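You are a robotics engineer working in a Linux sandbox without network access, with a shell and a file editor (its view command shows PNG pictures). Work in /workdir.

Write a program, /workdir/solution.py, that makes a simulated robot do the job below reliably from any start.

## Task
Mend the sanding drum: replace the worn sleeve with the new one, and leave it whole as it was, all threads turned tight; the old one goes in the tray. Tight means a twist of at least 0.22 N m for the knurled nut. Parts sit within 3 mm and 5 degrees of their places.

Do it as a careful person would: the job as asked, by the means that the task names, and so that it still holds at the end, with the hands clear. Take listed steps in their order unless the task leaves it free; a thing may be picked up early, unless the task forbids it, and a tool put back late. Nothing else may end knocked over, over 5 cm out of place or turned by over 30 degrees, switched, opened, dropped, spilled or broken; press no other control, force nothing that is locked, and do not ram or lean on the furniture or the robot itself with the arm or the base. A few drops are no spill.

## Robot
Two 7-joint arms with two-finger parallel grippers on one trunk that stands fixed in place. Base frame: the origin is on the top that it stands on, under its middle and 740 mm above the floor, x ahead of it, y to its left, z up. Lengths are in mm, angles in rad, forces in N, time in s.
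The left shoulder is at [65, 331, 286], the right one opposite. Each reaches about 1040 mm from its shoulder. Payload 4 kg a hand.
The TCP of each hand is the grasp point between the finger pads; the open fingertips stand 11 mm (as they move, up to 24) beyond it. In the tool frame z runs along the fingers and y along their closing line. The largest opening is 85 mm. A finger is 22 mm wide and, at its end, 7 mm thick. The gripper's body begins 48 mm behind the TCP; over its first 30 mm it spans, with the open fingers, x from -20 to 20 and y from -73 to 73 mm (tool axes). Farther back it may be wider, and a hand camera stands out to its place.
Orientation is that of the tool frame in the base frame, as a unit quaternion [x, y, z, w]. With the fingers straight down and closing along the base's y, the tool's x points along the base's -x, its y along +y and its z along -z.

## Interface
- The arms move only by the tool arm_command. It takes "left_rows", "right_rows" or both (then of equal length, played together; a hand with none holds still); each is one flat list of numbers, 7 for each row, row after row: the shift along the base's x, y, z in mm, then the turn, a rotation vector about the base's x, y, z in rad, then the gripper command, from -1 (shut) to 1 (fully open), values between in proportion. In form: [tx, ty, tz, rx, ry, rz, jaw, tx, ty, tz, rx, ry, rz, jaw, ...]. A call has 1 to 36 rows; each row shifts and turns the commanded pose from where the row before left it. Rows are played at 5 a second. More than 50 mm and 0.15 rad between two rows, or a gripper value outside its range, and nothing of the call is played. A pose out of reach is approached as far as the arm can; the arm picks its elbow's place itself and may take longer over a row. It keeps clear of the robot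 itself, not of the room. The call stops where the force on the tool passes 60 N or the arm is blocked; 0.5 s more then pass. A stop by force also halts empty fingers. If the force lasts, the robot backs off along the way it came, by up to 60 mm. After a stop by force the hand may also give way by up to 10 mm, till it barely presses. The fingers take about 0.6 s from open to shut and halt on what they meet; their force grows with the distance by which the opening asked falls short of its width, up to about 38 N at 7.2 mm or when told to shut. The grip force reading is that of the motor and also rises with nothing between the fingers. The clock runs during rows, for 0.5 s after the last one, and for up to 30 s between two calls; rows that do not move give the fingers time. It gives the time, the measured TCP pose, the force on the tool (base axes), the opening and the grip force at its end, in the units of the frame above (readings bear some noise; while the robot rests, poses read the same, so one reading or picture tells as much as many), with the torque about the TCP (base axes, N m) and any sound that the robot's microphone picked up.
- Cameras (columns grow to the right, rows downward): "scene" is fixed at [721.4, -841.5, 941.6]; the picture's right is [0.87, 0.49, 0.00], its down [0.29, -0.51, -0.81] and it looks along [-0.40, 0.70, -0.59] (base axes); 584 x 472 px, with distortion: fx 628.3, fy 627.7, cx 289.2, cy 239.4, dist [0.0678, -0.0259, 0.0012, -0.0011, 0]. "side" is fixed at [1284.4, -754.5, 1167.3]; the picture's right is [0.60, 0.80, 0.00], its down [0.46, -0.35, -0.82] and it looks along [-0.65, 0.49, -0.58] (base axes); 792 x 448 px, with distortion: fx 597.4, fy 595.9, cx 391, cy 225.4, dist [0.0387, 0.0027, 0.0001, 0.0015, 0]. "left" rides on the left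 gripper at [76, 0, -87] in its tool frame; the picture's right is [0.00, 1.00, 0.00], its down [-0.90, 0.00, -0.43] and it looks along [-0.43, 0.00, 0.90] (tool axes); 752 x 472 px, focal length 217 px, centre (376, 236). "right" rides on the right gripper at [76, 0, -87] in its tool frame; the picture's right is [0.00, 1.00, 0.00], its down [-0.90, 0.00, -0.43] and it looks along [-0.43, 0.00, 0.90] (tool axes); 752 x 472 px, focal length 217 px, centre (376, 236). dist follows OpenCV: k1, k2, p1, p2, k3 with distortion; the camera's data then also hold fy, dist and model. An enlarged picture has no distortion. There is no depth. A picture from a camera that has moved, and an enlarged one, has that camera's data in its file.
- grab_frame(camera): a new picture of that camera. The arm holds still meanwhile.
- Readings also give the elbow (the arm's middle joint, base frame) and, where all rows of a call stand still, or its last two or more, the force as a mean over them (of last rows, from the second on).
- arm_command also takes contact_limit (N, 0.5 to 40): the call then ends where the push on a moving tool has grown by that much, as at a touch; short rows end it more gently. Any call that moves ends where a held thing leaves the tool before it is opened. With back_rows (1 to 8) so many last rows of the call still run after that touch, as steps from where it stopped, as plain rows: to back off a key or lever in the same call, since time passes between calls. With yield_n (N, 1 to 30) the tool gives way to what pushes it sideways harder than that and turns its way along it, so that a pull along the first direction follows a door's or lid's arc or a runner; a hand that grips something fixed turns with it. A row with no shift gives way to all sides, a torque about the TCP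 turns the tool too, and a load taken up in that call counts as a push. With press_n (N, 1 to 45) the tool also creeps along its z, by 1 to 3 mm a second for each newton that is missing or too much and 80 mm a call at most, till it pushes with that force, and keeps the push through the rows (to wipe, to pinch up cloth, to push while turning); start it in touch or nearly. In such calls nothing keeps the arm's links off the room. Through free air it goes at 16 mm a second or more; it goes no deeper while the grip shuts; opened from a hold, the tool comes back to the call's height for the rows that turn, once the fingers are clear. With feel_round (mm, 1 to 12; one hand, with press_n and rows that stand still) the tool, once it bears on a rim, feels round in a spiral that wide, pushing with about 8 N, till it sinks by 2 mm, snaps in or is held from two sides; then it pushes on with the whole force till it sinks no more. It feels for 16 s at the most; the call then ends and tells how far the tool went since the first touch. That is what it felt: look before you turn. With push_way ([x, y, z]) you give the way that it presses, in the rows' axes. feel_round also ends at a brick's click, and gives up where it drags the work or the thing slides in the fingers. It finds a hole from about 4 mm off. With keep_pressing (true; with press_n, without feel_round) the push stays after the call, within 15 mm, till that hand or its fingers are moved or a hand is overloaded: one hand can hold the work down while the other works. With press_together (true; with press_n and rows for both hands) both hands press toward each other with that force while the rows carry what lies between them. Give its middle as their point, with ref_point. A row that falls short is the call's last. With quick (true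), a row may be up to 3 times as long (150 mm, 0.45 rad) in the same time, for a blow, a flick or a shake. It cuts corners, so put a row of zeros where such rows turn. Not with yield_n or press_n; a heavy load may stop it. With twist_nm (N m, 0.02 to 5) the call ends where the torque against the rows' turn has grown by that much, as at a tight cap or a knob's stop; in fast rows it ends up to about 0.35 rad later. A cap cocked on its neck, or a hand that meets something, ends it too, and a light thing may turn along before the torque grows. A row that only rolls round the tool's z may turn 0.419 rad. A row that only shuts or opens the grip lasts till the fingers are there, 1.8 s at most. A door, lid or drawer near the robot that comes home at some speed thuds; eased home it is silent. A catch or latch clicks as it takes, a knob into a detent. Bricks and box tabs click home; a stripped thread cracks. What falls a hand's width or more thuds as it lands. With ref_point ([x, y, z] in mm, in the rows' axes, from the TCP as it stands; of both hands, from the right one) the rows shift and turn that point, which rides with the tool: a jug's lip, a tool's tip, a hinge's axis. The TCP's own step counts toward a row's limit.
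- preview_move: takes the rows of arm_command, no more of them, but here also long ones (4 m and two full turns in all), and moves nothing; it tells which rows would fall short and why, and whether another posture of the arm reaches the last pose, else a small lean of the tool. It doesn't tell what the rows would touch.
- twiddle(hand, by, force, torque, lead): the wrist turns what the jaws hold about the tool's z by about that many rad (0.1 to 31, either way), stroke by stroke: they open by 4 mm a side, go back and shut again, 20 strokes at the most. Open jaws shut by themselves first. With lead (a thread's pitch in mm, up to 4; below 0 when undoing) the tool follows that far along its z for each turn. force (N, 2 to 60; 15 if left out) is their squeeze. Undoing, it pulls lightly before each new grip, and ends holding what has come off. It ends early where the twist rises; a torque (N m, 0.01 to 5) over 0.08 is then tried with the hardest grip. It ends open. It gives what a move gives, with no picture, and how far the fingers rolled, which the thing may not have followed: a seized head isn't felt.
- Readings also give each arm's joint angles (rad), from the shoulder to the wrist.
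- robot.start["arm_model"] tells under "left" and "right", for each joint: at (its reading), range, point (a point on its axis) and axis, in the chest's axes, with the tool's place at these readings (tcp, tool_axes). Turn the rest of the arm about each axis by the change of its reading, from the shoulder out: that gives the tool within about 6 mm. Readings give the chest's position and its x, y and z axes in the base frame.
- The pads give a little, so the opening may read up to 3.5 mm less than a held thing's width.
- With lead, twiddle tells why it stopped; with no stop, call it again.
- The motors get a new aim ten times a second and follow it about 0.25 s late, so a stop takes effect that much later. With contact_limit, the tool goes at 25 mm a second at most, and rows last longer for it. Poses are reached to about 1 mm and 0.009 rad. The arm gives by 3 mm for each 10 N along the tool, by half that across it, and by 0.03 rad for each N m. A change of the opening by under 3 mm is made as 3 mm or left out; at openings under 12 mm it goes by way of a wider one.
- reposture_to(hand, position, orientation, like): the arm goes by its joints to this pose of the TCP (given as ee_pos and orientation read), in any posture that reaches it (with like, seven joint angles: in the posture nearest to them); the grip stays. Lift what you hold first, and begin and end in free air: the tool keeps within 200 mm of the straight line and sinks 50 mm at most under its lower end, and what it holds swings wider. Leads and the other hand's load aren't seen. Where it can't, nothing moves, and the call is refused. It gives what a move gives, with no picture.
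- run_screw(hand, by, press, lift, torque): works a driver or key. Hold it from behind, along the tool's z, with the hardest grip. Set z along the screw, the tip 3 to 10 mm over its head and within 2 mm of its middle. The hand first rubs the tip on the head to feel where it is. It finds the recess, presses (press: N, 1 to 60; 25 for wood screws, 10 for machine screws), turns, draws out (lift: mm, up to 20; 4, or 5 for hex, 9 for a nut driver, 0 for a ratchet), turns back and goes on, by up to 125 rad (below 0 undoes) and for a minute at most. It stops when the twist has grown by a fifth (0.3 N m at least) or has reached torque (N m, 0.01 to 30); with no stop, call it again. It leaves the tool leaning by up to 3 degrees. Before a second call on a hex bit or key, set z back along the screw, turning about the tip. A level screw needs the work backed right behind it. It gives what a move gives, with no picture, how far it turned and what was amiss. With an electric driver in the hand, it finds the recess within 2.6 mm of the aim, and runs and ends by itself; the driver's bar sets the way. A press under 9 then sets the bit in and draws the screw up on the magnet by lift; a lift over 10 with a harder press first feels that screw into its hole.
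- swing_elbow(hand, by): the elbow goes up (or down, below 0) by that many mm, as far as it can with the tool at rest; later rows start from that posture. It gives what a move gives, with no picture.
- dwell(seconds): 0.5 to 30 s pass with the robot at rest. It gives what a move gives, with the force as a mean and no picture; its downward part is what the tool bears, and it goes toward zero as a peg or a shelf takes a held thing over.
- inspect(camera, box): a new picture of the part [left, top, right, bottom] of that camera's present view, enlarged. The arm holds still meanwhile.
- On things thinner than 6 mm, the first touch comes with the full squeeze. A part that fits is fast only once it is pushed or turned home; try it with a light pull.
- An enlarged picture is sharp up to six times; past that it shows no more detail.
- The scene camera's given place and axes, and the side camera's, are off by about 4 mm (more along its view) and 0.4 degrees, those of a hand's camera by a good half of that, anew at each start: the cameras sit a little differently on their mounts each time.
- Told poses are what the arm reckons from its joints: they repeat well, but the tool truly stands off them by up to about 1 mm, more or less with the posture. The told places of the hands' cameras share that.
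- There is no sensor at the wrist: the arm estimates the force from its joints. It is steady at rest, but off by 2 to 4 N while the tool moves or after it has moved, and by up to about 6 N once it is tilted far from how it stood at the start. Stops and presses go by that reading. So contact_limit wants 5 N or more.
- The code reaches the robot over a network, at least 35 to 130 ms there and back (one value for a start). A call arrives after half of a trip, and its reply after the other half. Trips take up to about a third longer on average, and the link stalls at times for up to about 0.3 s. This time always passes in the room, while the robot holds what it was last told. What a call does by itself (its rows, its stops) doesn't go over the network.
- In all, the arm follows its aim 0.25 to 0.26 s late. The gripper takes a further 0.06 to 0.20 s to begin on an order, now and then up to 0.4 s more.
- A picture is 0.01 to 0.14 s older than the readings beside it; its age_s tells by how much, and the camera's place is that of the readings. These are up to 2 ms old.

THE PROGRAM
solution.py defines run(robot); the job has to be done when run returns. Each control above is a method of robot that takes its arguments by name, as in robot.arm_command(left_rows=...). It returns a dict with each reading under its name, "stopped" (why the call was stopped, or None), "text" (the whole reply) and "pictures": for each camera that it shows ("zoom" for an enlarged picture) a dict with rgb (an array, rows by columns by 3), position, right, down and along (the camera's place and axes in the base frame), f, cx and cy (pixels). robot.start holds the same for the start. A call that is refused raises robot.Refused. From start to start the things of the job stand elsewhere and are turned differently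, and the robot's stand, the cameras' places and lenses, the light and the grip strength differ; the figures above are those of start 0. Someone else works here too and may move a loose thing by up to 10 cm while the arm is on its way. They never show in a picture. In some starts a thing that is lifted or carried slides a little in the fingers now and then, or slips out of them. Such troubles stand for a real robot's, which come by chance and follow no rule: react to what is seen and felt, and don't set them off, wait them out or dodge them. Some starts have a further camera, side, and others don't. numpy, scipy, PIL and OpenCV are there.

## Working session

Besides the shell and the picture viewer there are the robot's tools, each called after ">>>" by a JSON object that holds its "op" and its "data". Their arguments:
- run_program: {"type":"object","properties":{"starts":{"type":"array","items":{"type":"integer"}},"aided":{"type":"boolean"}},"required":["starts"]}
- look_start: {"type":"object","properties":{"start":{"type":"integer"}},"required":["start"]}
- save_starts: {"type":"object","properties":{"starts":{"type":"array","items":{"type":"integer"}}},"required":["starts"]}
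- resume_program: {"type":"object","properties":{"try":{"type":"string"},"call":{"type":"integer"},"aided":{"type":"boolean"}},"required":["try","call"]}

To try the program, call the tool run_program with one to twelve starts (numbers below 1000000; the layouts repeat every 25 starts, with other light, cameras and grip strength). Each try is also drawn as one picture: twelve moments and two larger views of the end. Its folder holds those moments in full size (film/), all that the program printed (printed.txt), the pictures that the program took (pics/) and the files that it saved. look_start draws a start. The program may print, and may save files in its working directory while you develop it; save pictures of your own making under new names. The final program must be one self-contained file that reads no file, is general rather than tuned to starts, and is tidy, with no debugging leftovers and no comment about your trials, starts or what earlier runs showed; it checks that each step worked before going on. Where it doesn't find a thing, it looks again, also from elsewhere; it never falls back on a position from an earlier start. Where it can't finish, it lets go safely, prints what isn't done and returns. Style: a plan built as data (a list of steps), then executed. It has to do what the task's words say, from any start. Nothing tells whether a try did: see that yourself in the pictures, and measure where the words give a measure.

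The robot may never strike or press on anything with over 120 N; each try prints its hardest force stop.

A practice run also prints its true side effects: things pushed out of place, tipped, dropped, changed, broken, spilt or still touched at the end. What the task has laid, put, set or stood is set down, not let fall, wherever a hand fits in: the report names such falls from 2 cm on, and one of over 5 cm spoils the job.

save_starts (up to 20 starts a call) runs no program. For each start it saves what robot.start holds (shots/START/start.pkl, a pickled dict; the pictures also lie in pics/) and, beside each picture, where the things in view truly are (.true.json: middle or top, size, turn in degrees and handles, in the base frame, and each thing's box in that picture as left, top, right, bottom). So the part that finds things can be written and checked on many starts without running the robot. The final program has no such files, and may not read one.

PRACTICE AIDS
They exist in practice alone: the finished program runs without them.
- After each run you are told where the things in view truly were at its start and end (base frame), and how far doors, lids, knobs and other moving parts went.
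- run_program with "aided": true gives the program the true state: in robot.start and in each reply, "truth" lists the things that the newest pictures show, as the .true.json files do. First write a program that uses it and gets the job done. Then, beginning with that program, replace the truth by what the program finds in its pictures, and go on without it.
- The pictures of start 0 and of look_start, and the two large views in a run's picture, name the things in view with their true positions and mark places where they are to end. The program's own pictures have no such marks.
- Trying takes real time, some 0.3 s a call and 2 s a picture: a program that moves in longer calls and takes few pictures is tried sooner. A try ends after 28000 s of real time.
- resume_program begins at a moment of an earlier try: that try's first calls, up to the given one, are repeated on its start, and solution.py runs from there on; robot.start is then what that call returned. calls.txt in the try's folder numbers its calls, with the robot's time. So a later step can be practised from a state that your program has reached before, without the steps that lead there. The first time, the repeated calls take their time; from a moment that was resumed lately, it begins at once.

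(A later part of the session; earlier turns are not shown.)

```bash
cd /workdir && sed -n 1,380p src/e_job.py
```

```text
# ---------------------------------------------------------------- the job

HOVER = 45.0  # how far above its goal the hand stops to look
CRUISE = 205.0  # the height at which the empty hand passes over the drum
SWING = (0.66 - math.pi / 2, 0.66)  # the leans between which the wrist turns a part by a quarter
ATTEMPTS = 8
LEVEL_AXES = [heading(angle) for angle in np.arange(12) * math.pi / 12]
DRUM_FEATURES = [("blue", lambda pose: rims(RING, pose)),
                 ("brass", lambda pose: rims(NUT, upright(pose.centre, NUT.seat)))]

# Where the hand goes to look over the bench: x, y away from its own side, z and yaw.
LOOKOUTS = [(170, -60, 360, 0.0), (190, 110, 360, 0.0), (230, 230, 360, 0.0),
            (330, 60, 380, 0.0), (150, 60, 400, 1.6), (280, -150, 380, -0.6)]

# A part in the fingers.  hold: its pose in the tool frame; bias: what the camera makes of
# the squeeze and of the pads' mirror images, as a false change of that pose; quarters: by
# how many quarter turns it has fallen over.
Load = namedtuple("Load", "part hold bias quarters")
MOST_BIAS = np.array([[2.5], [0.05]])


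def features_of(part):
    return [(part.colour, lambda pose: rims(part, pose))]


def sight_tray(views):
    pose, score = spot(views, [("yellow", tray_corners)], TRAY_SIZE[2] / 2, LEVEL_AXES)
    return pose if score > 0.6 else None


class Job:
    """What is known about the things on the bench, and the steps that the plan is made of."""

    def __init__(self, robot):
        self.robot = robot
        readings = dict(robot.start)
        self.hands = [Hand(robot, name, readings) for name in ("left", "right")]
        self.hand = self.worker = None
        self.drum = self.tray = self.bench = None
        self.drum_yaw = 0.0
        self.poses = {}
        self.load = None

    # ---- room and ways

    def other_hand(self):
        return self.hands[self.hand is self.hands[0]]

    def on_drum(self, pose):
        return flat_distance(pose.centre, self.drum) < 25

    def sits(self, pose, lowest, highest):
        """Whether a part at this pose is square on the drum's axis, between two heights."""
        return (flat_distance(pose.centre, self.drum) < 2.5 and pose.axis[2] > 0.99
                and lowest - 3 < pose.centre[2] < highest + 2.5)

    def threaded(self, pose):
        """Whether a nut at this pose is on its thread, and not lying loose on the stud."""
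        return self.sits(pose, NUT.seat, THREAD_START)

    def obstacles(self, skip=None, with_drum=True):
        other = self.other_hand()
        capsules = MAST + [(other.shoulder, other.read("elbow"), 58)]
        for hand in self.hands:
            capsules += [(hand.shoulder * [1, 1, 0], hand.shoulder, 48), (hand.shoulder, hand.shoulder, 72)]
        if self.drum is not None and with_drum:
            capsules += [(self.drum, self.drum + CORE_TOP * UP, 30), (self.drum - 10 * UP, self.drum - 10 * UP, 74)]
        if self.tray is not None:
            rim = tray_corners(self.tray)[4:] - 10 * UP
            capsules += [(a, b, 10) for a, b in zip(rim, np.roll(rim, 1, 0))]
        for part, pose in self.poses.items():
            if part is not skip and not self.on_drum(pose):
                half = pose.axis * max(0, part.height - part.radius) / 2
                capsules.append((pose.centre - half, pose.centre + half, part.radius))
        return capsules

    def gap(self, tool, opening, obstacles, load=None):
        """The least gap that the arm leaves at a tool pose; -inf where it can't take that pose."""
        posture = self.hand.posture(tool)
        if posture is None:
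            return -math.inf
        spheres = hand_spheres(opening)
        body = spheres[:, 2] < -50
        spheres[:, :3] = tool.point + spheres[:, :3] @ tool.frame.T
        above_bench = np.min(spheres[body, 2] - spheres[body, 3])
        spheres = np.vstack([spheres, [(*point, 48) for point in np.linspace(posture.elbow, posture.wrist, 6)]])
        gap = min(above_bench, capsule_gaps(spheres, obstacles).min())
        if load:  # its shape is known well, so half the room will do
            part, pose = load.part, held_pose(tool, load.hold)
            foot = pose.centre - pose.axis * part.height / 2
            points = np.array([(*point, 0) for point in (foot, *rims(part, pose, 8))])
            gap = min(gap, 2 * capsule_gaps(points, obstacles).min())
        return gap if self.bench is None else min(gap, max(self.bench.gaps(spheres).min(), -12))

    def travel(self, goal):
        """Go up, across and down to a tool pose, by the shortest way that has room."""
        hand, start, obstacles = self.hand, self.hand.aim, self.obstacles()
        if np.abs(way_between(start, goal)).max() < 1e-3:
            return
        least, best = math.inf, None
        for cost, *choice in detours(start, goal):
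            if cost >= least:
                break
            route = route_between(start, goal, *choice)
            if route[0].point[2] > start.point[2] + 2 and hand.posture(route[0]) is None:
                continue
            cost += crowding(min(self.gap(tool, hand.read("width"), obstacles, self.load) for tool in route[1:]))
            if cost < least:
                least, best = cost, route
        if best is None:
            raise Setback("no free way was found")
        hand.rise_to(best[0].point[2])
        for tool in best[5::5]:
            hand.move_to(tool)
        if best[-1].point[2] > goal.point[2] + 2:
            hand.glide(goal, 30)

    def rise_clear(self, part, pose):
        """How far a part has to rise from a pose to be carried off."""
        if self.on_drum(pose):
            return max(16, STUD_TOP + 16 + part.height / 2 - pose.centre[2])
        return HOVER + 15 * self.over_tray(pose.centre)

    def best_approach(self, part, hold, pose, yaw):
        """The cost and the tool pose of the roomiest way to hold a part at a pose, near a yaw."""
        on_drum = self.on_drum(pose)
        obstacles = self.obstacles(part, with_drum=not on_drum)
        best = (math.inf, None)
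        for angle in math.atan2(pose.axis[1], pose.axis[0]) + np.arange(24) * math.tau / 24:
            tool = tool_for(hold, pose, angle)
            if abs(tool.frame[2, 1]) > 0.1 or tool.frame[2, 2] > -0.6:
                continue
            top = max(tool.point[2] + max(HOVER, self.rise_clear(part, pose)), CRUISE)
            cost = crowding(min(self.gap(at_height(tool, z), part.opening, obstacles)
                                for z in np.linspace(tool.point[2], top, 4)))
            cost += 0.5 * abs(wrap(yaw_of(tool) - yaw)) + 0.8 * on_drum * abs(wrap(yaw_of(tool) - self.drum_yaw))
            if cost < best[0]:
                best = (cost, tool)
        return best

    def plan_grip(self, part, target):
        """The hold and the tool pose of the best grip for taking a part to a target, or two Nones."""
        pose = self.poses[part]
        lying = is_lying(pose)
        leans = [0, 0.2, -0.2, 0.35, -0.35] + [0.5, -0.5] * (part.height > 30)
        ends = [pose, Pose(pose.centre, -pose.axis)] if lying else [pose]
        least, best = math.inf, (None, None)
        for lean, end in itertools.product(leans, ends):
            hold, cost = planned_hold(part, lean, lying), abs(lean) * (8 if part.height > 30 else 30)
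            if cost >= least:
                continue
            taking, tool = self.best_approach(part, hold, end, yaw_of(self.hand.aim))
            if tool is not None and not lying:
                cost += self.best_approach(part, hold, target, yaw_of(tool))[0]
            if cost + taking < least:
                least, best = cost + taking, (hold, tool)
        return best

    def best_place(self, part, use):
        """The best bare place for a use: near the drum, well in from the bench's edge, and roomy.

        use gives the cost of a place and what is to be done there; the latter is passed on.
        """
        places = GRID[::2, ::2].reshape(-1, 3)
        to_edge = at_cells(self.bench.to_edge, places)
        spheres = np.column_stack([places + 20 * UP, np.zeros(len(places))])
        room = np.min([at_cells(self.bench.bare_around, places), to_edge - 15,
                       capsule_gaps(spheres, self.obstacles(part))], 0)
        beyond = at_cells(self.bench.to_edge, 2 * places - self.drum)
        cost = (np.linalg.norm(places - self.drum, axis=1) / 25 + np.square(np.clip(70 - room, 0, None) / 18)
                + np.square(np.clip(130 - to_edge, 0, None) / 40) + np.clip(100 - beyond, 0, 100) / 60)
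        cost[(room < part.radius + 12) | self.over_tray(places)] = math.inf
        least, best = math.inf, None
        for k in np.argsort(cost)[:300]:
            if cost[k] >= least:
                break
            more, plan = use(places[k])
            if cost[k] + more < least:
                least, best = cost[k] + more, plan
        if best is None:
            raise Setback(f"there is no free place for the {part.name}")
        return best

    def free_place(self, part):
        """A pose on the bench at which to leave a part."""
        def use(place):
            pose = upright(place, part.height / 2)
            return self.best_approach(part, planned_hold(part), pose, self.drum_yaw)[0], pose

        return self.best_place(part, use)

    def turning_place(self, part):
        """A place on the bench, and a yaw, with room for the wrist's whole swing."""
        obstacles, z = self.obstacles(part), part.height / 2 + part.grip

        def cost(place, yaw):
            gaps = (self.gap(looking_down(place + (z + lift) * UP, yaw, lean), part.opening, obstacles)
                    for lift in (0, HOVER) for lean in np.linspace(*SWING, 4))
            least = math.inf
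            while least > -13 and (gap := next(gaps, None)) is not None:
                least = min(least, gap)
            return crowding(least)

        def use(place):
            least, yaw = min((cost(place, yaw), yaw) for yaw in np.arange(24) * math.tau / 24)
            return least, (place, yaw)

        return self.best_place(part, use)

    def over_tray(self, points, margin=0.0):
        sides = np.array([self.tray.axis, np.cross(UP, self.tray.axis)])
        return np.all(np.abs((points - self.tray.centre) @ sides.T) < TRAY_SIZE[:2] / 2 - margin, -1)

    def use(self, hand, work):
        """Make this the hand that moves, and stand the other arm out of its way."""
        if hand is self.hand:
            return
        if self.hand is not None:
            self.travel(self.lookouts()[0])
        self.hand = hand
        self.other_hand().stand_by(work)
        hand.rise_to(400)
        goal = self.lookouts()[0]
        hand.repose(goal, hand.posture(goal).joints)

    # ---- looking

    def lookouts(self, near=None):
        sign = self.hand.sign
        tools = [looking_down((x, sign * y, z), sign * yaw) for x, y, z, yaw in LOOKOUTS]
        return tools if near is None else sorted(tools, key=lambda tool: flat_distance(tool.point, near))

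    def look_from(self, lookouts):
        """Take a view from each lookout that can be reached."""
        for lookout in lookouts:
            try:
                self.travel(lookout)
            except Setback:
                continue
            yield self.hand.look()

    def fixed_views(self):
        pictures = [self.hand.call("grab_frame", camera=name)["pictures"][name]
                    for name in ("scene", "side") if name in self.robot.start["pictures"]]
        return [View(picture, colour_cast(picture["rgb"])) for picture in pictures]

    def search(self, name, sighting):
        """Look from more and more places, first from where the hand is, till sighting gives a pose."""
        here, views = self.hand.aim, []
        near = [looking_down(at_height(here, 300).point, yaw_of(here) + side) for side in (0, 1.1, -1.1)]
        for view in self.look_from(near + self.lookouts(here.point)):
            views += [view, *self.fixed_views()] if len(views) == 3 else [view]
            if len(views) > 1 and (pose := sighting(views)):
                return pose
        raise Setback(f"the {name} was not found")

    def sight(self, part, views):
        """A pose of rest on which the views agree and which a close look bears out, or None."""
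        others = [pose for pose in self.poses.values() if not self.on_drum(pose)]

        def on_bench(pose):
            return (self.bench.is_open(pose.centre) and flat_distance(pose.centre, self.drum) > 35
                    and all(flat_distance(pose.centre, other.centre) > 25 for other in others))

        on_top = (CORE_TOP if part.height > 30 else STUD_TOP) + part.height / 2
        ways = [(part.height / 2, [UP], on_bench), (part.radius, LEVEL_AXES, on_bench)]
        ways += [(z, [UP], self.on_drum) for z in np.linspace(part.seat, on_top, 3)]
        found = sorted((spot(views, features_of(part), *way) for way in ways), key=lambda found: -found[1])
        most, best = 0.6, None
        for pose, score in found[:2]:
            if score > max(0.55, found[0][1] - 0.15):
                pose = Pose(pose.centre + TRAY_FLOOR * self.over_tray(pose.centre) * UP, pose.axis)
                with contextlib.suppress(Setback):
                    pose, share = fit_part(self.hand.look_closely(part, pose), part, pose,
                                           (8, 8, 12 if self.on_drum(pose) else 0.3))
                    if share - 0.1 * is_lying(pose) > most:
                        most, best = share - 0.1 * is_lying(pose), pose
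        return best

    def whereabouts(self, part):
        """A part's pose; one that has gone missing is looked for."""
        if part not in self.poses:
            pose = self.search(part.name, lambda views: self.sight(part, views))
            if self.on_drum(pose):
                self.travel(looking_down(self.drum + max(CRUISE, pose.centre[2] + 80) * UP, self.drum_yaw))
                pose = self.measure(part, pose, (3, 3, 8))
            self.poses[part] = pose
        return self.poses[part]

    def follow_changes(self, view):
        """Find those loose things again whose places a view shows to be empty; a load hides parts."""
        before = {"tray": self.tray, **{part.name: pose for part, pose in self.poses.items()}}
        after = {}
        if vacated(view, "yellow", tray_corners(self.tray)):
            after["tray"] = self.tray = self.search("tray", sight_tray)
        for part, pose in [] if self.load else list(self.poses.items()):
            if not self.on_drum(pose) and vacated(view, part.colour, rims(part, pose)):
                del self.poses[part]
                after[part.name] = self.whereabouts(part)
        for name, pose in after.items():
            if flat_distance(pose.centre, before[name].centre) > 10:
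                raise Setback(f"the {name} has moved")

    def measure(self, part, pose, slack=(8, 8, 0.3), view=None):
        """A part's exact pose, from an enlarged view of where it should be."""
        found, share = fit_part(view or self.hand.look_closely(part, pose), part, pose, slack)
        if share < 0.55:
            raise Setback(f"the {part.name} is not where it was expected")
        return found

    def locate(self, part, pose, *slack, view=None):
        """Measure a part and note its pose; if it isn't there, it counts as missing."""
        self.poses.pop(part, None)
        self.poses[part] = self.measure(part, pose, *slack, view=view)
        return self.poses[part]

    def see_hold(self, part, hold, slips=((0, 0),)):
        """How the camera sees a part in the fingers: its middle and its axis as two rows, or None.

        slips are the guesses, in turn, of how far it has slid and tipped.
        """
        tool = self.hand.tool
        view = self.hand.look_closely(part, held_pose(tool, hold), 20)
        best, pose = 0.5, None
        for slide, tip in slips:
            guess = held_pose(tool, Pose(hold.centre + slide * UP, turn([0, tip, 0]) @ hold.axis))
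            found, share = fit_outline(view, part, guess, (5, 5, 5), 0.1)
            if share > best:
                best, pose = share + 0.1, found
            if share > 0.75:
                break
        if pose and part is NUT:
            pose = fit_outline(view, NUT_BORE, pose, (2, 2, 2), 0.05, 1.5)[0]
        return pose and np.array(hold_of(tool, pose))

    def measure_hold(self):
        """See whether the load has slid in the fingers by more than the camera's own error."""
        part, hold, bias, _ = self.load
        seen = self.see_hold(part, hold, [(slide, tip) for tip in (0, 0.3, -0.3) for slide in (0, 9, 18)])
        if seen is None:
            raise Setback(f"the {part.name} is not seen in the fingers")
        centre, axis = seen - bias
        if np.linalg.norm(centre - hold.centre) > 0.6 + part.height / 60 or angle_between(axis, hold.axis) > 0.045:
            self.load = self.load._replace(hold=Pose(centre, unit(axis)))

    # ---- handling

    def holds(self, part):
        return abs(self.hand.read("width") - 2 * part.radius + 1) < 4.5 and self.hand.read("gripper_force") > 1.5

    def check_grip(self, part):
        if not self.holds(part):
            raise Setback(f"the {part.name} is not in the fingers")

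    def come_down_to(self, goal):
        """Go to a tool pose over the bench, with a look at what is there before going down."""
        height = min(CRUISE, self.hand.aim.point[2]) if self.load else CRUISE
        above = at_height(goal, max(goal.point[2], height))
        self.travel(above)
        self.follow_changes(self.hand.look())
        self.travel(above)
        self.hand.glide(goal, 30)

    def pick_up(self, part, target):
        hand, planned = self.hand, self.poses[part]
        hold, tool = self.plan_grip(part, target)
        if hold is None:
            self.fetch(part)
            raise Setback(f"the {part.name} was out of reach")
        hand.set_opening(part.opening)
        if self.on_drum(planned):
            self.travel(at_height(tool, max(tool.point[2] + HOVER, CRUISE)))
        else:
            self.come_down_to(shifted(tool, self.rise_clear(part, planned) * UP))
        planned = held_pose(tool, hold)
        view = hand.look_closely(part, planned)
        pose = self.locate(part, planned, view=view)
        quarters = int(is_lying(pose))
```

```bash
cd /workdir && sed -n 380,740p src/e_job.py; cat src/z_dev.py; cat dev_flip.py
```

```text
        quarters = int(is_lying(pose))
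        if part is NUT and not quarters and shows_hub(view, pose):
            pose, quarters = fit_outline(view, NUT_BORE, pose, (5, 5, 0.3), reach=5)[0], 2
        tool = Tool(pose.centre, align(planned.axis, pose.axis) @ tool.frame)
        tool = shifted(tool, -tool.frame @ hold.centre)
        hand.glide(at_height(tool, hand.aim.point[2]))
        del self.poses[part]
        if left := hand.feel_to(tool.point[2], 9, 5):
            if left > 6:
                raise Setback(f"the fingers met something on the way to the {part.name}")
            hand.rise_to(hand.aim.point[2] + 3)
        hand.set_opening(part.squeeze)
        self.check_grip(part)
        self.lift(part, pose, quarters)

    def lift(self, part, pose, quarters=0):
        """Note how a part that has just been gripped at a pose is held, and raise it."""
        hand, in_plane = self.hand, np.array([1, 0, 1])
        centre, axis = np.array(hold_of(hand.tool, pose)) * in_plane  # the pads centre it
        hold = Pose(centre, unit(axis))
        seen = self.see_hold(part, hold)
        bias = 0.0 if seen is None else np.clip((seen - np.array(hold)) * in_plane, -MOST_BIAS, MOST_BIAS)
        self.load = Load(part, hold, bias, quarters)
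        hand.rise_to(hand.aim.point[2] + self.rise_clear(part, pose), 12)
        self.check_grip(part)

    def fetch(self, part):
        """Have the other hand bring a part to where the working hand can take it."""
        if self.hand is self.worker and not self.on_drum(self.poses[part]):
            place = self.free_place(part)
            self.use(self.other_hand(), self.poses[part].centre)
            self.pick_up(part, place)
            self.put_down_anyhow()

    def bring_over(self, target):
        """Carry the load to above a target.  Gives the tool pose that puts it there."""
        part, hand = self.load.part, self.hand
        _, tool = self.best_approach(part, self.load.hold, target, yaw_of(hand.aim))
        if tool is None:
            raise Setback(f"the place for the {part.name} can't be reached")
        hover = shifted(tool, self.rise_clear(part, target) * UP)
        if self.on_drum(target):
            self.travel(hover)
        else:
            self.come_down_to(hover)
        self.check_grip(part)
        return tool

    def lower(self, tool):
        """Take the load down till it bears on what is below; that should be at this tool pose."""
        if self.hand.feel_to(tool.point[2] - 4) > 18:
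            raise Setback(f"the {self.load.part.name} didn't come to rest where it should")
        self.check_grip(self.load.part)

    def let_go(self, pose):
        part, hand = self.load.part, self.hand
        hand.set_opening(part.opening)
        self.load = None
        hand.rise_to(max(hand.aim.point[2] + HOVER, CRUISE * self.on_drum(pose)), 20)
        self.locate(part, pose, (0.5, 0.5, 8) if self.on_drum(pose) else (8, 8, 0.3))

    def set_down(self, target):
        self.lower(self.bring_over(target))
        self.let_go(target)

    def stand_up(self):
        """Turn a load that had fallen over upright, by quarter turns with a new grip for each."""
        hand, (part, hold, _, quarters) = self.hand, self.load
        place, yaw = self.turning_place(part)
        rests = [place + z * UP for z in (part.height / 2, part.radius, part.height / 2)][2 - quarters:]
        tool = tool_for(hold, Pose(rests[0], UP if quarters == 2 else heading(yaw)), yaw)
        self.come_down_to(shifted(tool, HOVER * UP))
        self.lower(tool)
        for before, after, lean in zip(rests, rests[1:], SWING[-quarters:]):
            self.turn_quarter(part, before, after, yaw, planned_hold(part, lean).centre)
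        hand.set_opening(part.opening)
        self.load = None
        hand.rise_to(hand.aim.point[2] + HOVER)
        hand.glide(looking_down(rests[-1] + (part.grip + HOVER) * UP, yaw))
        self.locate(part, Pose(rests[-1], UP))

    def turn_quarter(self, part, before, after, yaw, offset):
        """Grip a part anew, with its middle at this offset in the tool frame, and swing the wrist."""
        hand = self.hand
        start, end = (looking_down(middle, yaw, lean) for middle, lean in zip((before, after), SWING))
        start, end = (shifted(tool, -tool.frame @ offset) for tool in (start, end))
        hand.set_opening(part.opening)
        hand.rise_to(hand.aim.point[2] + 8)
        hand.glide(shifted(start, 8 * UP))
        hand.feel_to(start.point[2])
        hand.set_opening(part.squeeze)
        hand.rise_to(start.point[2] + 30, 12)
        self.check_grip(part)
        hand.glide(shifted(end, 30 * UP))
        self.lower(end)

    def slide_on(self, target):
        """Put the load over the stud, or over the core, and down to its target."""
        hand, yaw = self.hand, yaw_of(self.bring_over(target))
        self.measure_hold()
        tool = tool_for(self.load.hold, target, yaw)
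        hand.glide(at_height(tool, hand.aim.point[2]))
        for felt in range(3):
            if felt:
                hand.play([np.zeros(6)] * 5, press_n=10, feel_round=3, push_way=[0, 0, -1])
            hand.feel_to(tool.point[2] - 4)
            if hand.tool.point[2] < tool.point[2] + 2.5:
                self.let_go(target)
                return
        raise Setback(f"the {self.load.part.name} didn't go on")

    def deliver(self, part, arrived, target, put):
        """Bring a part to where it has to go, from wherever it is now."""
        if self.load is None:
            pose = self.whereabouts(part)
            if arrived(pose):
                return
            if part is NUT and self.threaded(pose):
                self.undo_nut()
            else:
                self.pick_up(part, target())
        if self.load.quarters:
            self.stand_up()
            raise Setback(f"the {part.name} had fallen over, and has been stood up again")
        put(target())
        if not arrived(self.poses[part]):
            raise Setback(f"the {part.name} is not in its place")

    # ---- turning the nut

    def at_nut(self, height, side):
        """The tool pose at the nut; side is -1 at a stroke's clockwise end, and 1 at the other."""
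        return looking_down(self.drum + (height + NUT.grip) * UP, self.drum_yaw + side * STROKE / 2)

    def nut_height(self, expected):
        pose = self.locate(NUT, upright(self.drum, expected), (0.2, 0.2, 8))
        if not self.threaded(pose):
            raise Setback("the nut is not on its thread")
        return pose.centre[2]

    def reach_for_nut(self, side):
        """Put the open fingers round the nut.  Gives its height."""
        hand = self.hand
        hand.set_opening(NUT.opening)
        self.travel(at_height(self.at_nut(0, 0), CRUISE + 10))
        height = self.nut_height(self.poses[NUT].centre[2])
        if hand.feel_to(height + NUT.grip, 9, 5):
            raise Setback("the fingers met something on the way to the nut")
        hand.swivel(self.at_nut(height, side), NUT.opening)
        return height

    def run_nut_down(self, height):
        """Spin the nut lightly to just above its seat, or till it sinks no more.  Gives its height."""
        while (strokes := min(6, int((height - NUT.seat - 0.5) / LEAD))) > 0:
            before = height
            for _ in range(strokes):
                height -= LEAD
                self.hand.swivel(self.at_nut(height, -1), LIGHT_SQUEEZE)
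                self.hand.swivel(self.at_nut(height, 1), NUT.opening)
            height = self.nut_height(height)
            if before - height < 0.3 * strokes * LEAD:
                break
        return height

    # ---- the steps of the plan

    def survey(self):
        """Find the drum, the new sleeve and the tray, and see where the bench is free."""
        if self.hand is None:
            ys = [hand.tool.point[1] for hand in self.hands]
            self.use(self.hands[int(np.argmin(np.abs(ys)))], (120, 0.5 * np.mean(ys)))
        fixed, own = [], []
        for view in self.look_from(self.lookouts()):
            own.append(view)
            if len(own) < 3:
                continue
            drum, drum_score = spot(own + fixed, DRUM_FEATURES, RING.seat)
            sleeve, sleeve_score = spot(own + fixed, features_of(NEW), NEW.height / 2)
            tray = sight_tray(own + fixed)
            if tray and min(drum_score, sleeve_score) > 0.5:
                break
            fixed = self.fixed_views()
        else:
            raise Setback("the drum, the new sleeve or the tray was not found")
        self.drum, self.poses[NEW], self.tray = drum.centre * [1, 1, 0], sleeve, tray
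        cameras = [picture["position"] for picture in self.robot.start["pictures"].values()]
        self.bench = Bench(own, self.drum, self.obstacles(), cameras)
        self.worker = max(self.hands, key=lambda hand: flat_distance(hand.shoulder, self.drum))
        self.use(self.worker, self.drum)

    def measure_drum(self):
        """See the ring from three sides: that gives the drum's axis and the camera's true place."""
        hand, obstacles = self.hand, self.obstacles(with_drum=False)

        def cost(yaw):
            return 0.3 * abs(yaw) + crowding(min(
                self.gap(looking_down(self.drum + z * UP, yaw + side * STROKE / 2), NUT.opening, obstacles)
                for side in np.linspace(-1, 1, 7) for z in (170, 210)))

        self.drum_yaw = min(np.linspace(-3, 3, 41), key=cost)
        hand.set_opening(NUT.opening)
        hand.camera_shift = np.zeros(3)
        slopes, seen = [], []
        for side in (1, -1, 0):
            goal = at_height(self.at_nut(0, side), CRUISE)
            if not seen:
                self.travel(at_height(self.at_nut(0, 0), CRUISE))
            hand.swivel(goal, NUT.opening)
            ring = self.measure(RING, upright(self.drum, RING.seat), (10, 10, 5))
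            slopes.append(np.hstack([np.eye(3)[:, :2], -hand.tool.frame]))
            seen.append(ring.centre - RING.seat * UP)
        slopes, seen = np.vstack(slopes), np.hstack(seen)
        fit = np.linalg.lstsq(slopes, seen, rcond=None)[0]
        if np.abs(slopes @ fit - seen).max() > 1.0:
            raise Setback("the views of the drum disagree")
        self.drum, hand.camera_shift = np.append(fit[:2], 0), fit[2:]
        for part in (WORN, RING, NUT):
            self.poses[part] = upright(self.drum, part.seat)

    def undo_nut(self):
        """Turn the nut anticlockwise till a light pull lifts it off."""
        if self.load or not self.threaded(self.whereabouts(NUT)):
            return
        hand, height = self.hand, self.reach_for_nut(-1)
        for stroke in range(1, 41):
            height = min(height + LEAD, THREAD_START)
            hand.swivel(self.at_nut(height, 1), NUT.squeeze)
            self.poses[NUT] = upright(self.drum, height)
            self.check_grip(NUT)
            if height > THREAD_START - 0.5:
                del self.poses[NUT]
                if not hand.feel_to(height + NUT.grip + 7, 7, 2) and hand.tool.point[2] > height + NUT.grip + 4:
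                    self.lift(NUT, held_pose(hand.tool, planned_hold(NUT)))
                    return
            hand.swivel(self.at_nut(height, -1), NUT.opening)
            if stroke % 6 == 0:
                height = self.nut_height(height)
        raise Setback("the nut doesn't come off")

    def set_aside(self, part):
        self.deliver(part, lambda pose: not (self.on_drum(pose) or self.over_tray(pose.centre)),
                     lambda: self.free_place(part), self.set_down)

    def put_in_tray(self, part):
        self.deliver(part, lambda pose: self.over_tray(pose.centre, 20),
                     lambda: upright(self.tray.centre, TRAY_FLOOR + part.height / 2), self.set_down)

    def check_core(self):
        """See that the black core still hides the bright flange that it stands on."""
        self.travel(looking_down(self.drum + CRUISE * UP, self.drum_yaw))
        view = self.hand.look_closely(WORN, upright(self.drum, WORN.seat))
        fan = np.array([heading(self.drum_yaw + angle) for angle in np.linspace(-0.7, 0.7, 9)])
        inner, outer = (np.median(view.sample(view.project(self.drum + FLANGE_TOP * UP + r * fan)[None]))
                        for r in (16, 26))
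        if inner > 0.75 * outer:
            raise Setback("the rubber core is not on the shaft")

    def fit(self, part):
        target = upright(self.drum, THREAD_START if part is NUT else part.seat)
        self.deliver(part, lambda pose: self.sits(pose, part.seat, target.centre[2]),
                     lambda: target, self.slide_on)

    def tighten_nut(self):
        """Run the nut down and turn it on till it stands the twist asked for."""
        self.fit(NUT)
        hand, height = self.hand, self.run_nut_down(self.reach_for_nut(1))
        for _ in range(10):
            tight = hand.twiddle(TIGHT)
            hand.swivel(self.at_nut(height, 1), NUT.opening)
            before, height = height, self.nut_height(height)
            if height < NUT.seat + 1.2:
                if tight:
                    return
            elif tight or before - height < 0.2:
                hand.rise_to(CRUISE)
                self.undo_nut()
                raise Setback("the nut didn't run down, and has been taken off again")
        raise Setback("the nut doesn't get tight")

    def finish(self):
        """Draw the hand back, and see that the worn sleeve is still in the tray."""
        self.put_in_tray(WORN)
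        view = next(self.look_from(self.lookouts(self.tray.centre)), None)
        if view is None:
            raise Setback("no lookout could be reached")
        self.follow_changes(view)

    # ---- when a step fails

    def recover(self, regrip):
        """Get into free air, with the load if it is still held.

        With regrip, the load is set down, and parts that seemed askew have to be found anew.
        """
        hand = self.hand
        if hand is None:
            return
        if self.load and not self.holds(self.load.part):
            self.load = None
        if regrip:
            self.poses = {part: pose for part, pose in self.poses.items() if pose.axis[2] > 0.99}
        if self.load is None:
            hand.set_opening(min(85.0, max(hand.opening, float(hand.read("width")) + 14)))
        over_drum = self.load and self.on_drum(held_pose(hand.tool, self.load.hold))
        with contextlib.suppress(Setback):  # far out, the arm can't rise all the way
            hand.rise_to(STUD_TOP + 30 + self.load.part.height if over_drum else CRUISE, 15)
        if self.load and not self.holds(self.load.part):
            self.load = None
        if self.load and (regrip or hand is not self.worker):
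            self.put_down_anyhow()
        self.use(self.worker or hand, self.drum)

    def put_down_anyhow(self):
        """Lower the load on to a free place till it touches, however it sits in the fingers."""
        hand, part = self.hand, self.load.part
        place = self.free_place(part)
        _, tool = self.best_approach(part, planned_hold(part), place, self.drum_yaw)
        self.travel(shifted(tool, (HOVER + 20) * UP))
        hand.feel_to(min(tool.point[2], part.radius + 10) - 8 if self.load.quarters else tool.point[2] - 8)
        hand.set_opening(part.opening)
        self.load = None
        hand.rise_to(CRUISE, 20)

    def attempt(self, what, step, *arguments):
        """Carry out a step, trying again after each setback.  Gives whether it worked."""
        for count in range(ATTEMPTS):
            try:
                if count:
                    self.recover(regrip=count % 3 == 0)
                step(self, *arguments)
                return True
            except (Setback, cv2.error, ValueError) as setback:
                print(f"Setback while trying to {what}: {setback}.")
        return False


PLAN = [
    ("find the drum, the new sleeve and the tray", Job.survey),
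    ("measure the drum", Job.measure_drum),
    ("undo the nut", Job.undo_nut),
    ("set the nut aside", Job.set_aside, NUT),
    ("set the ring aside", Job.set_aside, RING),
    ("put the worn sleeve in the tray", Job.put_in_tray, WORN),
    ("see that the core has stayed on the shaft", Job.check_core),
    ("fit the new sleeve", Job.fit, NEW),
    ("put the ring back", Job.fit, RING),
    ("put the nut back", Job.fit, NUT),
    ("tighten the nut", Job.tighten_nut),
    ("check the tray and clear the hand away", Job.finish),
]


def run(robot):
    job = Job(robot)
    for number, (what, *step) in enumerate(PLAN):
        if not job.attempt(what, *step):
            job.attempt("let go safely", Job.recover, True)
            print("Not done: " + "; ".join(left[0] for left in PLAN[number:]) + ".")
            return
        print(f"Done: {what}.")


# ---- development wrapper (not part of the final program)
import pickle, time, traceback
np.set_printoptions(precision=2, suppress=True, linewidth=220)
LOG = open('log.txt', 'w')
def log(*a):
    print(*a, file=LOG, flush=True)
_call = Hand.call
STATE = {'n': 0, 'truth': {}}
def call(self, control, **k):
    STATE['n'] += 1
    try:
        r = _call(self, control, **k)
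    except Setback as e:
        log('   !', e); raise
    h = self.name
    if control in ('grab_frame', 'inspect'):
        for c, p in r['pictures'].items():
            pickle.dump({'pic': {a: b for a, b in p.items() if a != 'rgb'}, 'tool': tuple(self.tool), 'shift': self.camera_shift, 'cast': self.cast, 'truth': r.get('truth')}, open(f"p{STATE['n']:03d}.pkl", 'wb'))
        ch = []
        for t in r.get('truth') or []:
            key = (t.get('centre', t.get('top')), t.get('tilt'))
            nm = t['name'] + ('_top' if 'top' in t else '')
            if STATE['truth'].get(nm) != key: ch.append((nm, *key))
            STATE['truth'][nm] = key
        log(f"{STATE['n']:4d} {control} {k.get('camera')}", ch or '')
    else:
        extra = [x[:130] for x in r['text'].split('\n') if not x.startswith(('left_', 'right_', 'chest', 'clock', 'right joints', 'left joints', 'stops so far', 'head'))]
        opts = {a: b for a, b in k.items() if a not in ('hand', 'position', 'orientation', 'like') and not a.endswith('_rows')}
        t = self.tool
        log(f"{STATE['n']:4d} t={r['clock']:.1f} {control[:7]} {h[0]} p={t.point} yaw={math.degrees(yaw_of(t)):.0f} tilt={math.degrees(angle_between(-t.frame[:,2],UP)):.1f} w={r[h+'_width']} g={r[h+'_gripper_force']} F={r[h+'_contact_force']} Tz={r[h+'_ft_torque'][2]} j3={r[h+'_joint angles'][2]:.1f}", opts or '', extra or '')
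    return r
Hand.call = call
_fit = fit_outline
def fit_outline(view, part, pose, *a, **k):
    p, s = _fit(view, part, pose, *a, **k)
    log(f"        fit {part.name}: {p.centre} d={p.centre - pose.centre} tilt={np.degrees(p.axis[:2])} share={s:.2f}")
    return p, s
_spot = spot
def spot(views, features, *a, **k):
    p, s = _spot(views, features, *a, **k)
    log(f"        spot {features[0][0]} in {len(views)}: {p and p.centre} {p and p.axis} score={s:.2f}")
    return p, s
def traced(name, show=None):
    f = getattr(Job, name)
    def g(self, *a, **k):
        t0 = time.process_time()
        log(f"  > {name}", *[x.name for x in a if isinstance(x, Part)])
        r = f(self, *a, **k)
        if show: log(f"  < {name}", show(self, r), f'cpu {time.process_time()-t0:.1f}')
        return r
    setattr(Job, name, g)
traced('measure_hold', lambda s, r: (s.load[1].centre, np.degrees(s.load[1].axis[:2])))
traced('lift', lambda s, r: (s.load[1].centre, np.degrees(s.load[1].axis[:2]), 'bias', np.ravel(s.load[2])))
traced('whereabouts', lambda s, r: (r.centre, r.axis))
traced('plan_grip', lambda s, r: (r[0] and np.degrees(r[0].axis[0]), r[1] and np.degrees(yaw_of(r[1]))))
traced('free_place', lambda s, r: r.centre)
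traced('turning_place', lambda s, r: r); traced('stand_up'); traced('turn_quarter'); traced('recover'); traced('fetch'); traced('put_down_anyhow')
_print = print
_run = run
def run(robot):
    global print
    def print(*a, **k):
        _print(*a, **k)
        if 'file' not in k: _print('##', *a, file=LOG, flush=True)
    t0 = time.time()
    _init = Job.__init__
    def init(self, r): _init(self, r); STATE['job'] = self
    Job.__init__ = init
    try:
        _run(robot)
    except Exception:
        print(traceback.format_exc())
    j = STATE['job']
    print('drum', j.drum, 'yaw', round(j.drum_yaw, 2), 'cam', j.hand.camera_shift, 'calls', STATE['n'], 'clock', j.hand.readings['clock'], 'real', round(time.time() - t0))
    if j.bench is not None:
        b = j.bench; im = np.zeros((*b.to_edge.shape, 3), np.uint8); im[b.to_edge > 0] = 70; im[b.bare_around > 0] = (150, 110, 70); im[b.bare_around > 55] = (100, 200, 100); im[b.to_unknown < 0] = (0, 0, 255)
        cv2.imwrite('bench.png', cv2.resize(im[::-1, ::-1], None, fx=3, fy=3, interpolation=cv2.INTER_NEAREST))
        pickle.dump({'bench': b.__dict__, 'drum': j.drum, 'yaw': j.drum_yaw, 'tray': tuple(j.tray), 'poses': {p.name: tuple(q) for p, q in j.poses.items()}, 'hand': j.hand.name,
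                     'readings': {k: v for k, v in j.hand.readings.items() if k not in ('pictures', 'truth')},
                     'start': {**robot.start, 'truth': None, 'pictures': {k: {**v, 'rgb': v['rgb'][::8, ::8]} for k, v in robot.start['pictures'].items()}}}, open('state.pkl', 'wb'))

EDGE = {EDGESET}
def dev_upset(job, part):
    edge = round(job.robot.start['right_ee_pos'][0]) in EDGE or part is NEW
    hand = job.hand
    if job.load is None:
        job.whereabouts(part)
        job.pick_up(part, job.free_place(part))
    place, yaw = job.turning_place(part)
    rests = [place + z * UP for z in (part.height / 2, part.radius, part.height / 2)]
    tool = tool_for(job.load.hold, Pose(rests[0], UP), yaw)
    job.come_down_to(shifted(tool, HOVER * UP))
    job.lower(tool)
    job.turn_quarter(part, rests[0], rests[1], yaw, planned_hold(part, SWING[0]).centre)
    if not edge:
        job.turn_quarter(part, rests[1], rests[2], yaw, planned_hold(part, SWING[1]).centre)
    hand.set_opening(part.opening)
    job.load = None
    hand.rise_to(hand.aim.point[2] + HOVER + 20)
    rest = rests[1 if edge else 2]
    hand.glide(looking_down(rest + (part.grip + HOVER) * UP, yaw))
    hand.look_closely(part, Pose(rest, heading(yaw) if edge else UP))
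    hand.rise_to(CRUISE)
    log('UPSET', part.name, rest, yaw)
    job.poses.pop(part, None)
    job.whereabouts(part)
P = PLAN
PLAN = P[:7] + [("upset new", dev_upset, NEW)] + P[7:8] + [("upset ring", dev_upset, RING)] + P[8:9] + [("upset nut", dev_upset, NUT)] + P[9:10]
ATTEMPTS = 4
```

```bash
cd /workdir && ls runs | tail -30 | tr '\n' ' '; ls runs/026_start2 | grep -v '^p[0-9]' ; cat off.py t1.py ctx.sh seg.sh stats.py
```

```text
022_start36 022_start37 023_start10 024_start0 024_start1 024_start10 024_start12 024_start13 024_start14 024_start15 024_start2 024_start3 024_start4 024_start6 024_start9 025_start0 025_start1 025_start12 025_start13 025_start14 025_start2 025_start3 026_start12 026_start13 026_start14 026_start15 026_start2 026_start3 026_start6 026_start9 bench.png
calls.txt
film
film.png
log.txt
pics
printed.txt
solution.py
state.pkl
exec(open('/workdir/dv.py').read())
class FakeRobot:
    class Refused(Exception): pass
def load_job(run):
    s=pickle.load(open(f'/workdir/runs/{run}/state.pkl','rb'))
    r=FakeRobot(); r.start=s['start']
    j=Job(r)
    j.hands[0].readings.update(s['readings'])
    j.hand=j.worker=[h for h in j.hands if h.name==s['hand']][0]
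    j.hand.aim=j.hand.tool
    b=j.bench=Bench.__new__(Bench); j.bench.__dict__.update(s['bench'])
    if hasattr(b,'top'):
        b.to_edge=depth_in(b.top)
        b.to_walls=90+depth_in(convex_mask(np.vstack([GRID[b.top],[p['position'] for p in r.start['pictures'].values()]])))
    j.drum,j.drum_yaw,j.tray=s['drum'],s['yaw'],Pose(*s['tray'])
    P={p.name:p for p in (NUT,RING,WORN,NEW)}
    j.poses={P[k]:Pose(*v) for k,v in s['poses'].items()}
    return j
RUNS=[f'024_start{n}' for n in (0,1,2,3,4,6,9,10,12,13,14,15)]
def rebuild(j,run):
    L=open(f'runs/{run}/log.txt').read().split('## Done')[0].split('\n')
    ns=[int(l.split()[0]) for l in L if 'grab_frame left' in l or 'grab_frame right' in l]
    j.bench=Bench([getview(run,n)[0] for n in ns],j.drum,j.obstacles(),[p['position'] for p in j.robot.start['pictures'].values()])
exec(open('/workdir/off.py').read())
for run in RUNS:
    j=load_job(run); rebuild(j,run)
    j.poses[NUT]=j.free_place(NUT); j.poses[RING]=j.free_place(RING)
    out=[]
    for part in (NUT,RING,NEW):
        t0=time.process_time()
        try:
            place,yaw=j.turning_place(part)
            g=min(j.gap(looking_down(place+(part.height/2+part.grip)*UP,yaw,l),part.opening,j.obstacles(part)) for l in np.linspace(*SWING,4))
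            out.append(f'{place[:2]} {math.degrees(wrap(yaw)):.0f} g={g:.0f} {time.process_time()-t0:.1f}s')
        except Setback as e: out.append('none')
    print(run[4:],j.drum[:2].round(),'nut',j.poses[NUT].centre[:2],'ring',j.poses[RING].centre[:2],out)
#!/bin/sh
# ctx.sh run nth-setback before after
n=$(grep -n "## Setback" runs/$1/log.txt | sed -n "$2p" | cut -d: -f1)
sed -n "$((n-$3)),$((n+$4))p" runs/$1/log.txt | sed -e 's/arm_com/arm/; s/repostu/rep/; s/ j3=[-0-9.]*//; s/np.float64//g; s/array//g' | cut -c1-${5:-190}
#!/bin/sh
# seg.sh run from-call to-call [width]
awk -v a=$2 -v b=$3 '{if($1 ~ /^[0-9]+$/) n=$1} n>=a && n<=b' runs/$1/log.txt | sed -e 's/arm_com/arm/; s/repostu/rep/; s/ j3=[-0-9.]*//; s/np.float64//g; s/array//g; s/the force on the tool changed by as much as was asked.*/TOUCH/; s/contact_limit/cl/' | tr -s ' ' | cut -c1-${4:-190}
from geo import *
import glob,json,collections
def views():
    for s in range(30):
        d=load(s)
        T={}
        for f in glob.glob(f'shots/{s}/pics/*.true.json'):
            for t in json.load(open(f))['things']: T[t['name']]=t
        for c,p in d['pictures'].items(): yield f'{s}{c}',p,T
    for f in sorted(glob.glob('runs/017*/v[0-2].pkl')):
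        d=pickle.load(open(f,'rb')); yield f,d['pic'],{t['name']:t for t in d['truth']}
S=collections.defaultdict(list)
for n,p,T in views():
    if 'guide ring' not in T or 'tray' not in T or 'new sleeve' not in T: continue
    D=np.array(T['guide ring']['centre']); N=np.array(T['new sleeve']['centre']); Y=np.array(T['tray'].get('centre',T['tray'].get('top')))
    def toward(c): v=p['position']-c; v[2]=0; return v/np.linalg.norm(v)
    e=toward(D)
    pts={'ring':D+e*25+[0,0,6],'nut':D+e*11+[0,0,22],'worn':D+e*26-[0,0,50],'red':N+toward(N)*26,'tray':Y,'table':np.array([*(D[:2]*.5+Y[:2]*.5+[70,0]),0])}
    img=p['rgb'].astype(float); hsv=cv2.cvtColor(p['rgb'],cv2.COLOR_RGB2HSV)
    g=(hsv[...,1]<55)&(hsv[...,2]>70); grey=np.median(img[g]/img[g].sum(1,keepdims=True),0)*3
    S['grey'].append([grey[2]/grey[0],grey[1]/grey[0],0])
    w=np.clip(img/grey,0,255).astype(np.float32)/255; h2=cv2.cvtColor(cv2.blur(w,(2,2)),cv2.COLOR_RGB2HSV)
    for k,X in pts.items():
        u,v=np.round(proj(p,X)).astype(int)
        if 0<=u<img.shape[1] and 0<=v<img.shape[0] and h2[v,u,1]>.15: S[k].append([(h2[v,u,0]+30)%360-30,*h2[v,u,1:]])
np.set_printoptions(precision=2,suppress=True)
for k,v in S.items(): print(k,len(v),*np.percentile(np.array(v),[3,10,50,90,97],axis=0).T)
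```

```bash
cd /workdir && for r in runs/02[0-2]_start*; do echo -n "$(basename $r) gmax=$(grep -o ' g=[0-9.]*' $r/log.txt | cut -d= -f2 | sort -n | tail -1) tw=$(grep -c twiddle $r/log.txt) ; "; done; echo; grep -h twiddle runs/022_start3[0-3]/log.txt | cut -c1-420
```

```text
020_start13 gmax= tw= ; 021_start1 gmax=42.4 tw=2 ; 021_start10 gmax=33.3 tw=0 ; 021_start11 gmax=36.5 tw=0 ; 021_start13 gmax=35.4 tw=2 ; 021_start14 gmax=35.5 tw=3 ; 021_start16 gmax=34.4 tw=3 ; 021_start20 gmax=40.2 tw=3 ; 021_start23 gmax=36.4 tw=2 ; 021_start3 gmax=30.6 tw=0 ; 021_start5 gmax=34.3 tw=2 ; 021_start7 gmax=44.3 tw=3 ; 021_start8 gmax=36.3 tw=1 ; 022_start10 gmax=33.5 tw=18 ; 022_start11 gmax=36.5 tw=0 ; 022_start13 gmax=35.4 tw=3 ; 022_start3 gmax=30.4 tw=9 ; 022_start30 gmax=37.6 tw=1 ; 022_start31 gmax=39.3 tw=2 ; 022_start32 gmax=35.3 tw=2 ; 022_start33 gmax=31.4 tw=3 ; 022_start34 gmax=41.3 tw=2 ; 022_start35 gmax=40.6 tw=48 ; 022_start36 gmax=41.4 tw=2 ; 022_start37 gmax=30.5 tw=3 ; 
 223 t=433.1 twiddle r p=[ 98.3 128.5 171. ] yaw=32 tilt=0.0 w=53.2 g=0.1 F=[0.0, -0.7, 0.1] Tz=-0.02 j3=-0.7 {'by': 2.0, 'force': 20, 'torque': 0.4, 'lead': 1.75} ['fingers rolled: 0.838', 'strokes: 2', 'stopped: the twist at the wrist rose to the torque asked for']
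 222 t=415.0 twiddle r p=[ 99.6 130.4 169.7] yaw=-57 tilt=0.1 w=53.6 g=0.1 F=[-0.1, -1.9, -1.4] Tz=-0.02 j3=-0.1 {'by': 2.0, 'force': 20, 'torque': 0.4, 'lead': 1.75} ['fingers rolled: 2.007', 'strokes: 2']
 225 t=433.3 twiddle r p=[ 99.2 130.2 171.8] yaw=21 tilt=0.2 w=53.6 g=0.0 F=[0.0, -1.9, -1.2] Tz=-0.05 j3=-1.3 {'by': 2.0, 'force': 20, 'torque': 0.4, 'lead': 1.75} ['fingers rolled: 1.065', 'strokes: 2', 'stopped: the twist at the wrist rose to the torque asked for']
 236 t=424.6 twiddle r p=[ 99.8  80.3 170.5] yaw=-57 tilt=0.2 w=53.5 g=0.0 F=[-0.1, -0.7, 0.9] Tz=0.07 j3=-0.1 {'by': 2.0, 'force': 20, 'torque': 0.4, 'lead': 1.75} ['fingers rolled: 2.007', 'strokes: 2']
 239 t=439.0 twiddle r p=[ 99.9  79.2 171.5] yaw=49 tilt=0.1 w=53.2 g=0.0 F=[0.4, -1.3, 0.0] Tz=0.06 j3=-1.5 {'by': 2.0, 'force': 20, 'torque': 0.4, 'lead': 1.75} ['fingers rolled: 0.035', 'strokes: 2', 'stopped: the twist at the wrist rose to the torque asked for']
 232 t=436.1 twiddle r p=[150.2  80.4 171.1] yaw=-57 tilt=0.3 w=53.6 g=0.1 F=[0.0, -0.1, -1.1] Tz=0.01 j3=-0.3 {'by': 2.0, 'force': 20, 'torque': 0.4, 'lead': 1.75} ['fingers rolled: 2.007', 'strokes: 2']
 235 t=447.0 twiddle r p=[150.6  79.6 171.3] yaw=-57 tilt=0.6 w=54.4 g=0.1 F=[-0.4, -1.4, -0.5] Tz=0.01 j3=-0.3 {'by': 2.0, 'force': 20, 'torque': 0.4, 'lead': 1.75} ['fingers rolled: 2.007', 'strokes: 2']
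 238 t=462.2 twiddle r p=[150.3  80.5 169.8] yaw=44 tilt=0.2 w=53.3 g=0.0 F=[-0.4, 1.7, 0.5] Tz=0.1 j3=-1.2 {'by': 2.0, 'force': 20, 'torque': 0.4, 'lead': 1.75} ['fingers rolled: 0.192', 'strokes: 2', 'stopped: the twist at the wrist rose to the torque asked for']grep: runs/020_start13/log.txt: No such file or directory
grep: runs/020_start13/log.txt: No such file or directory
```

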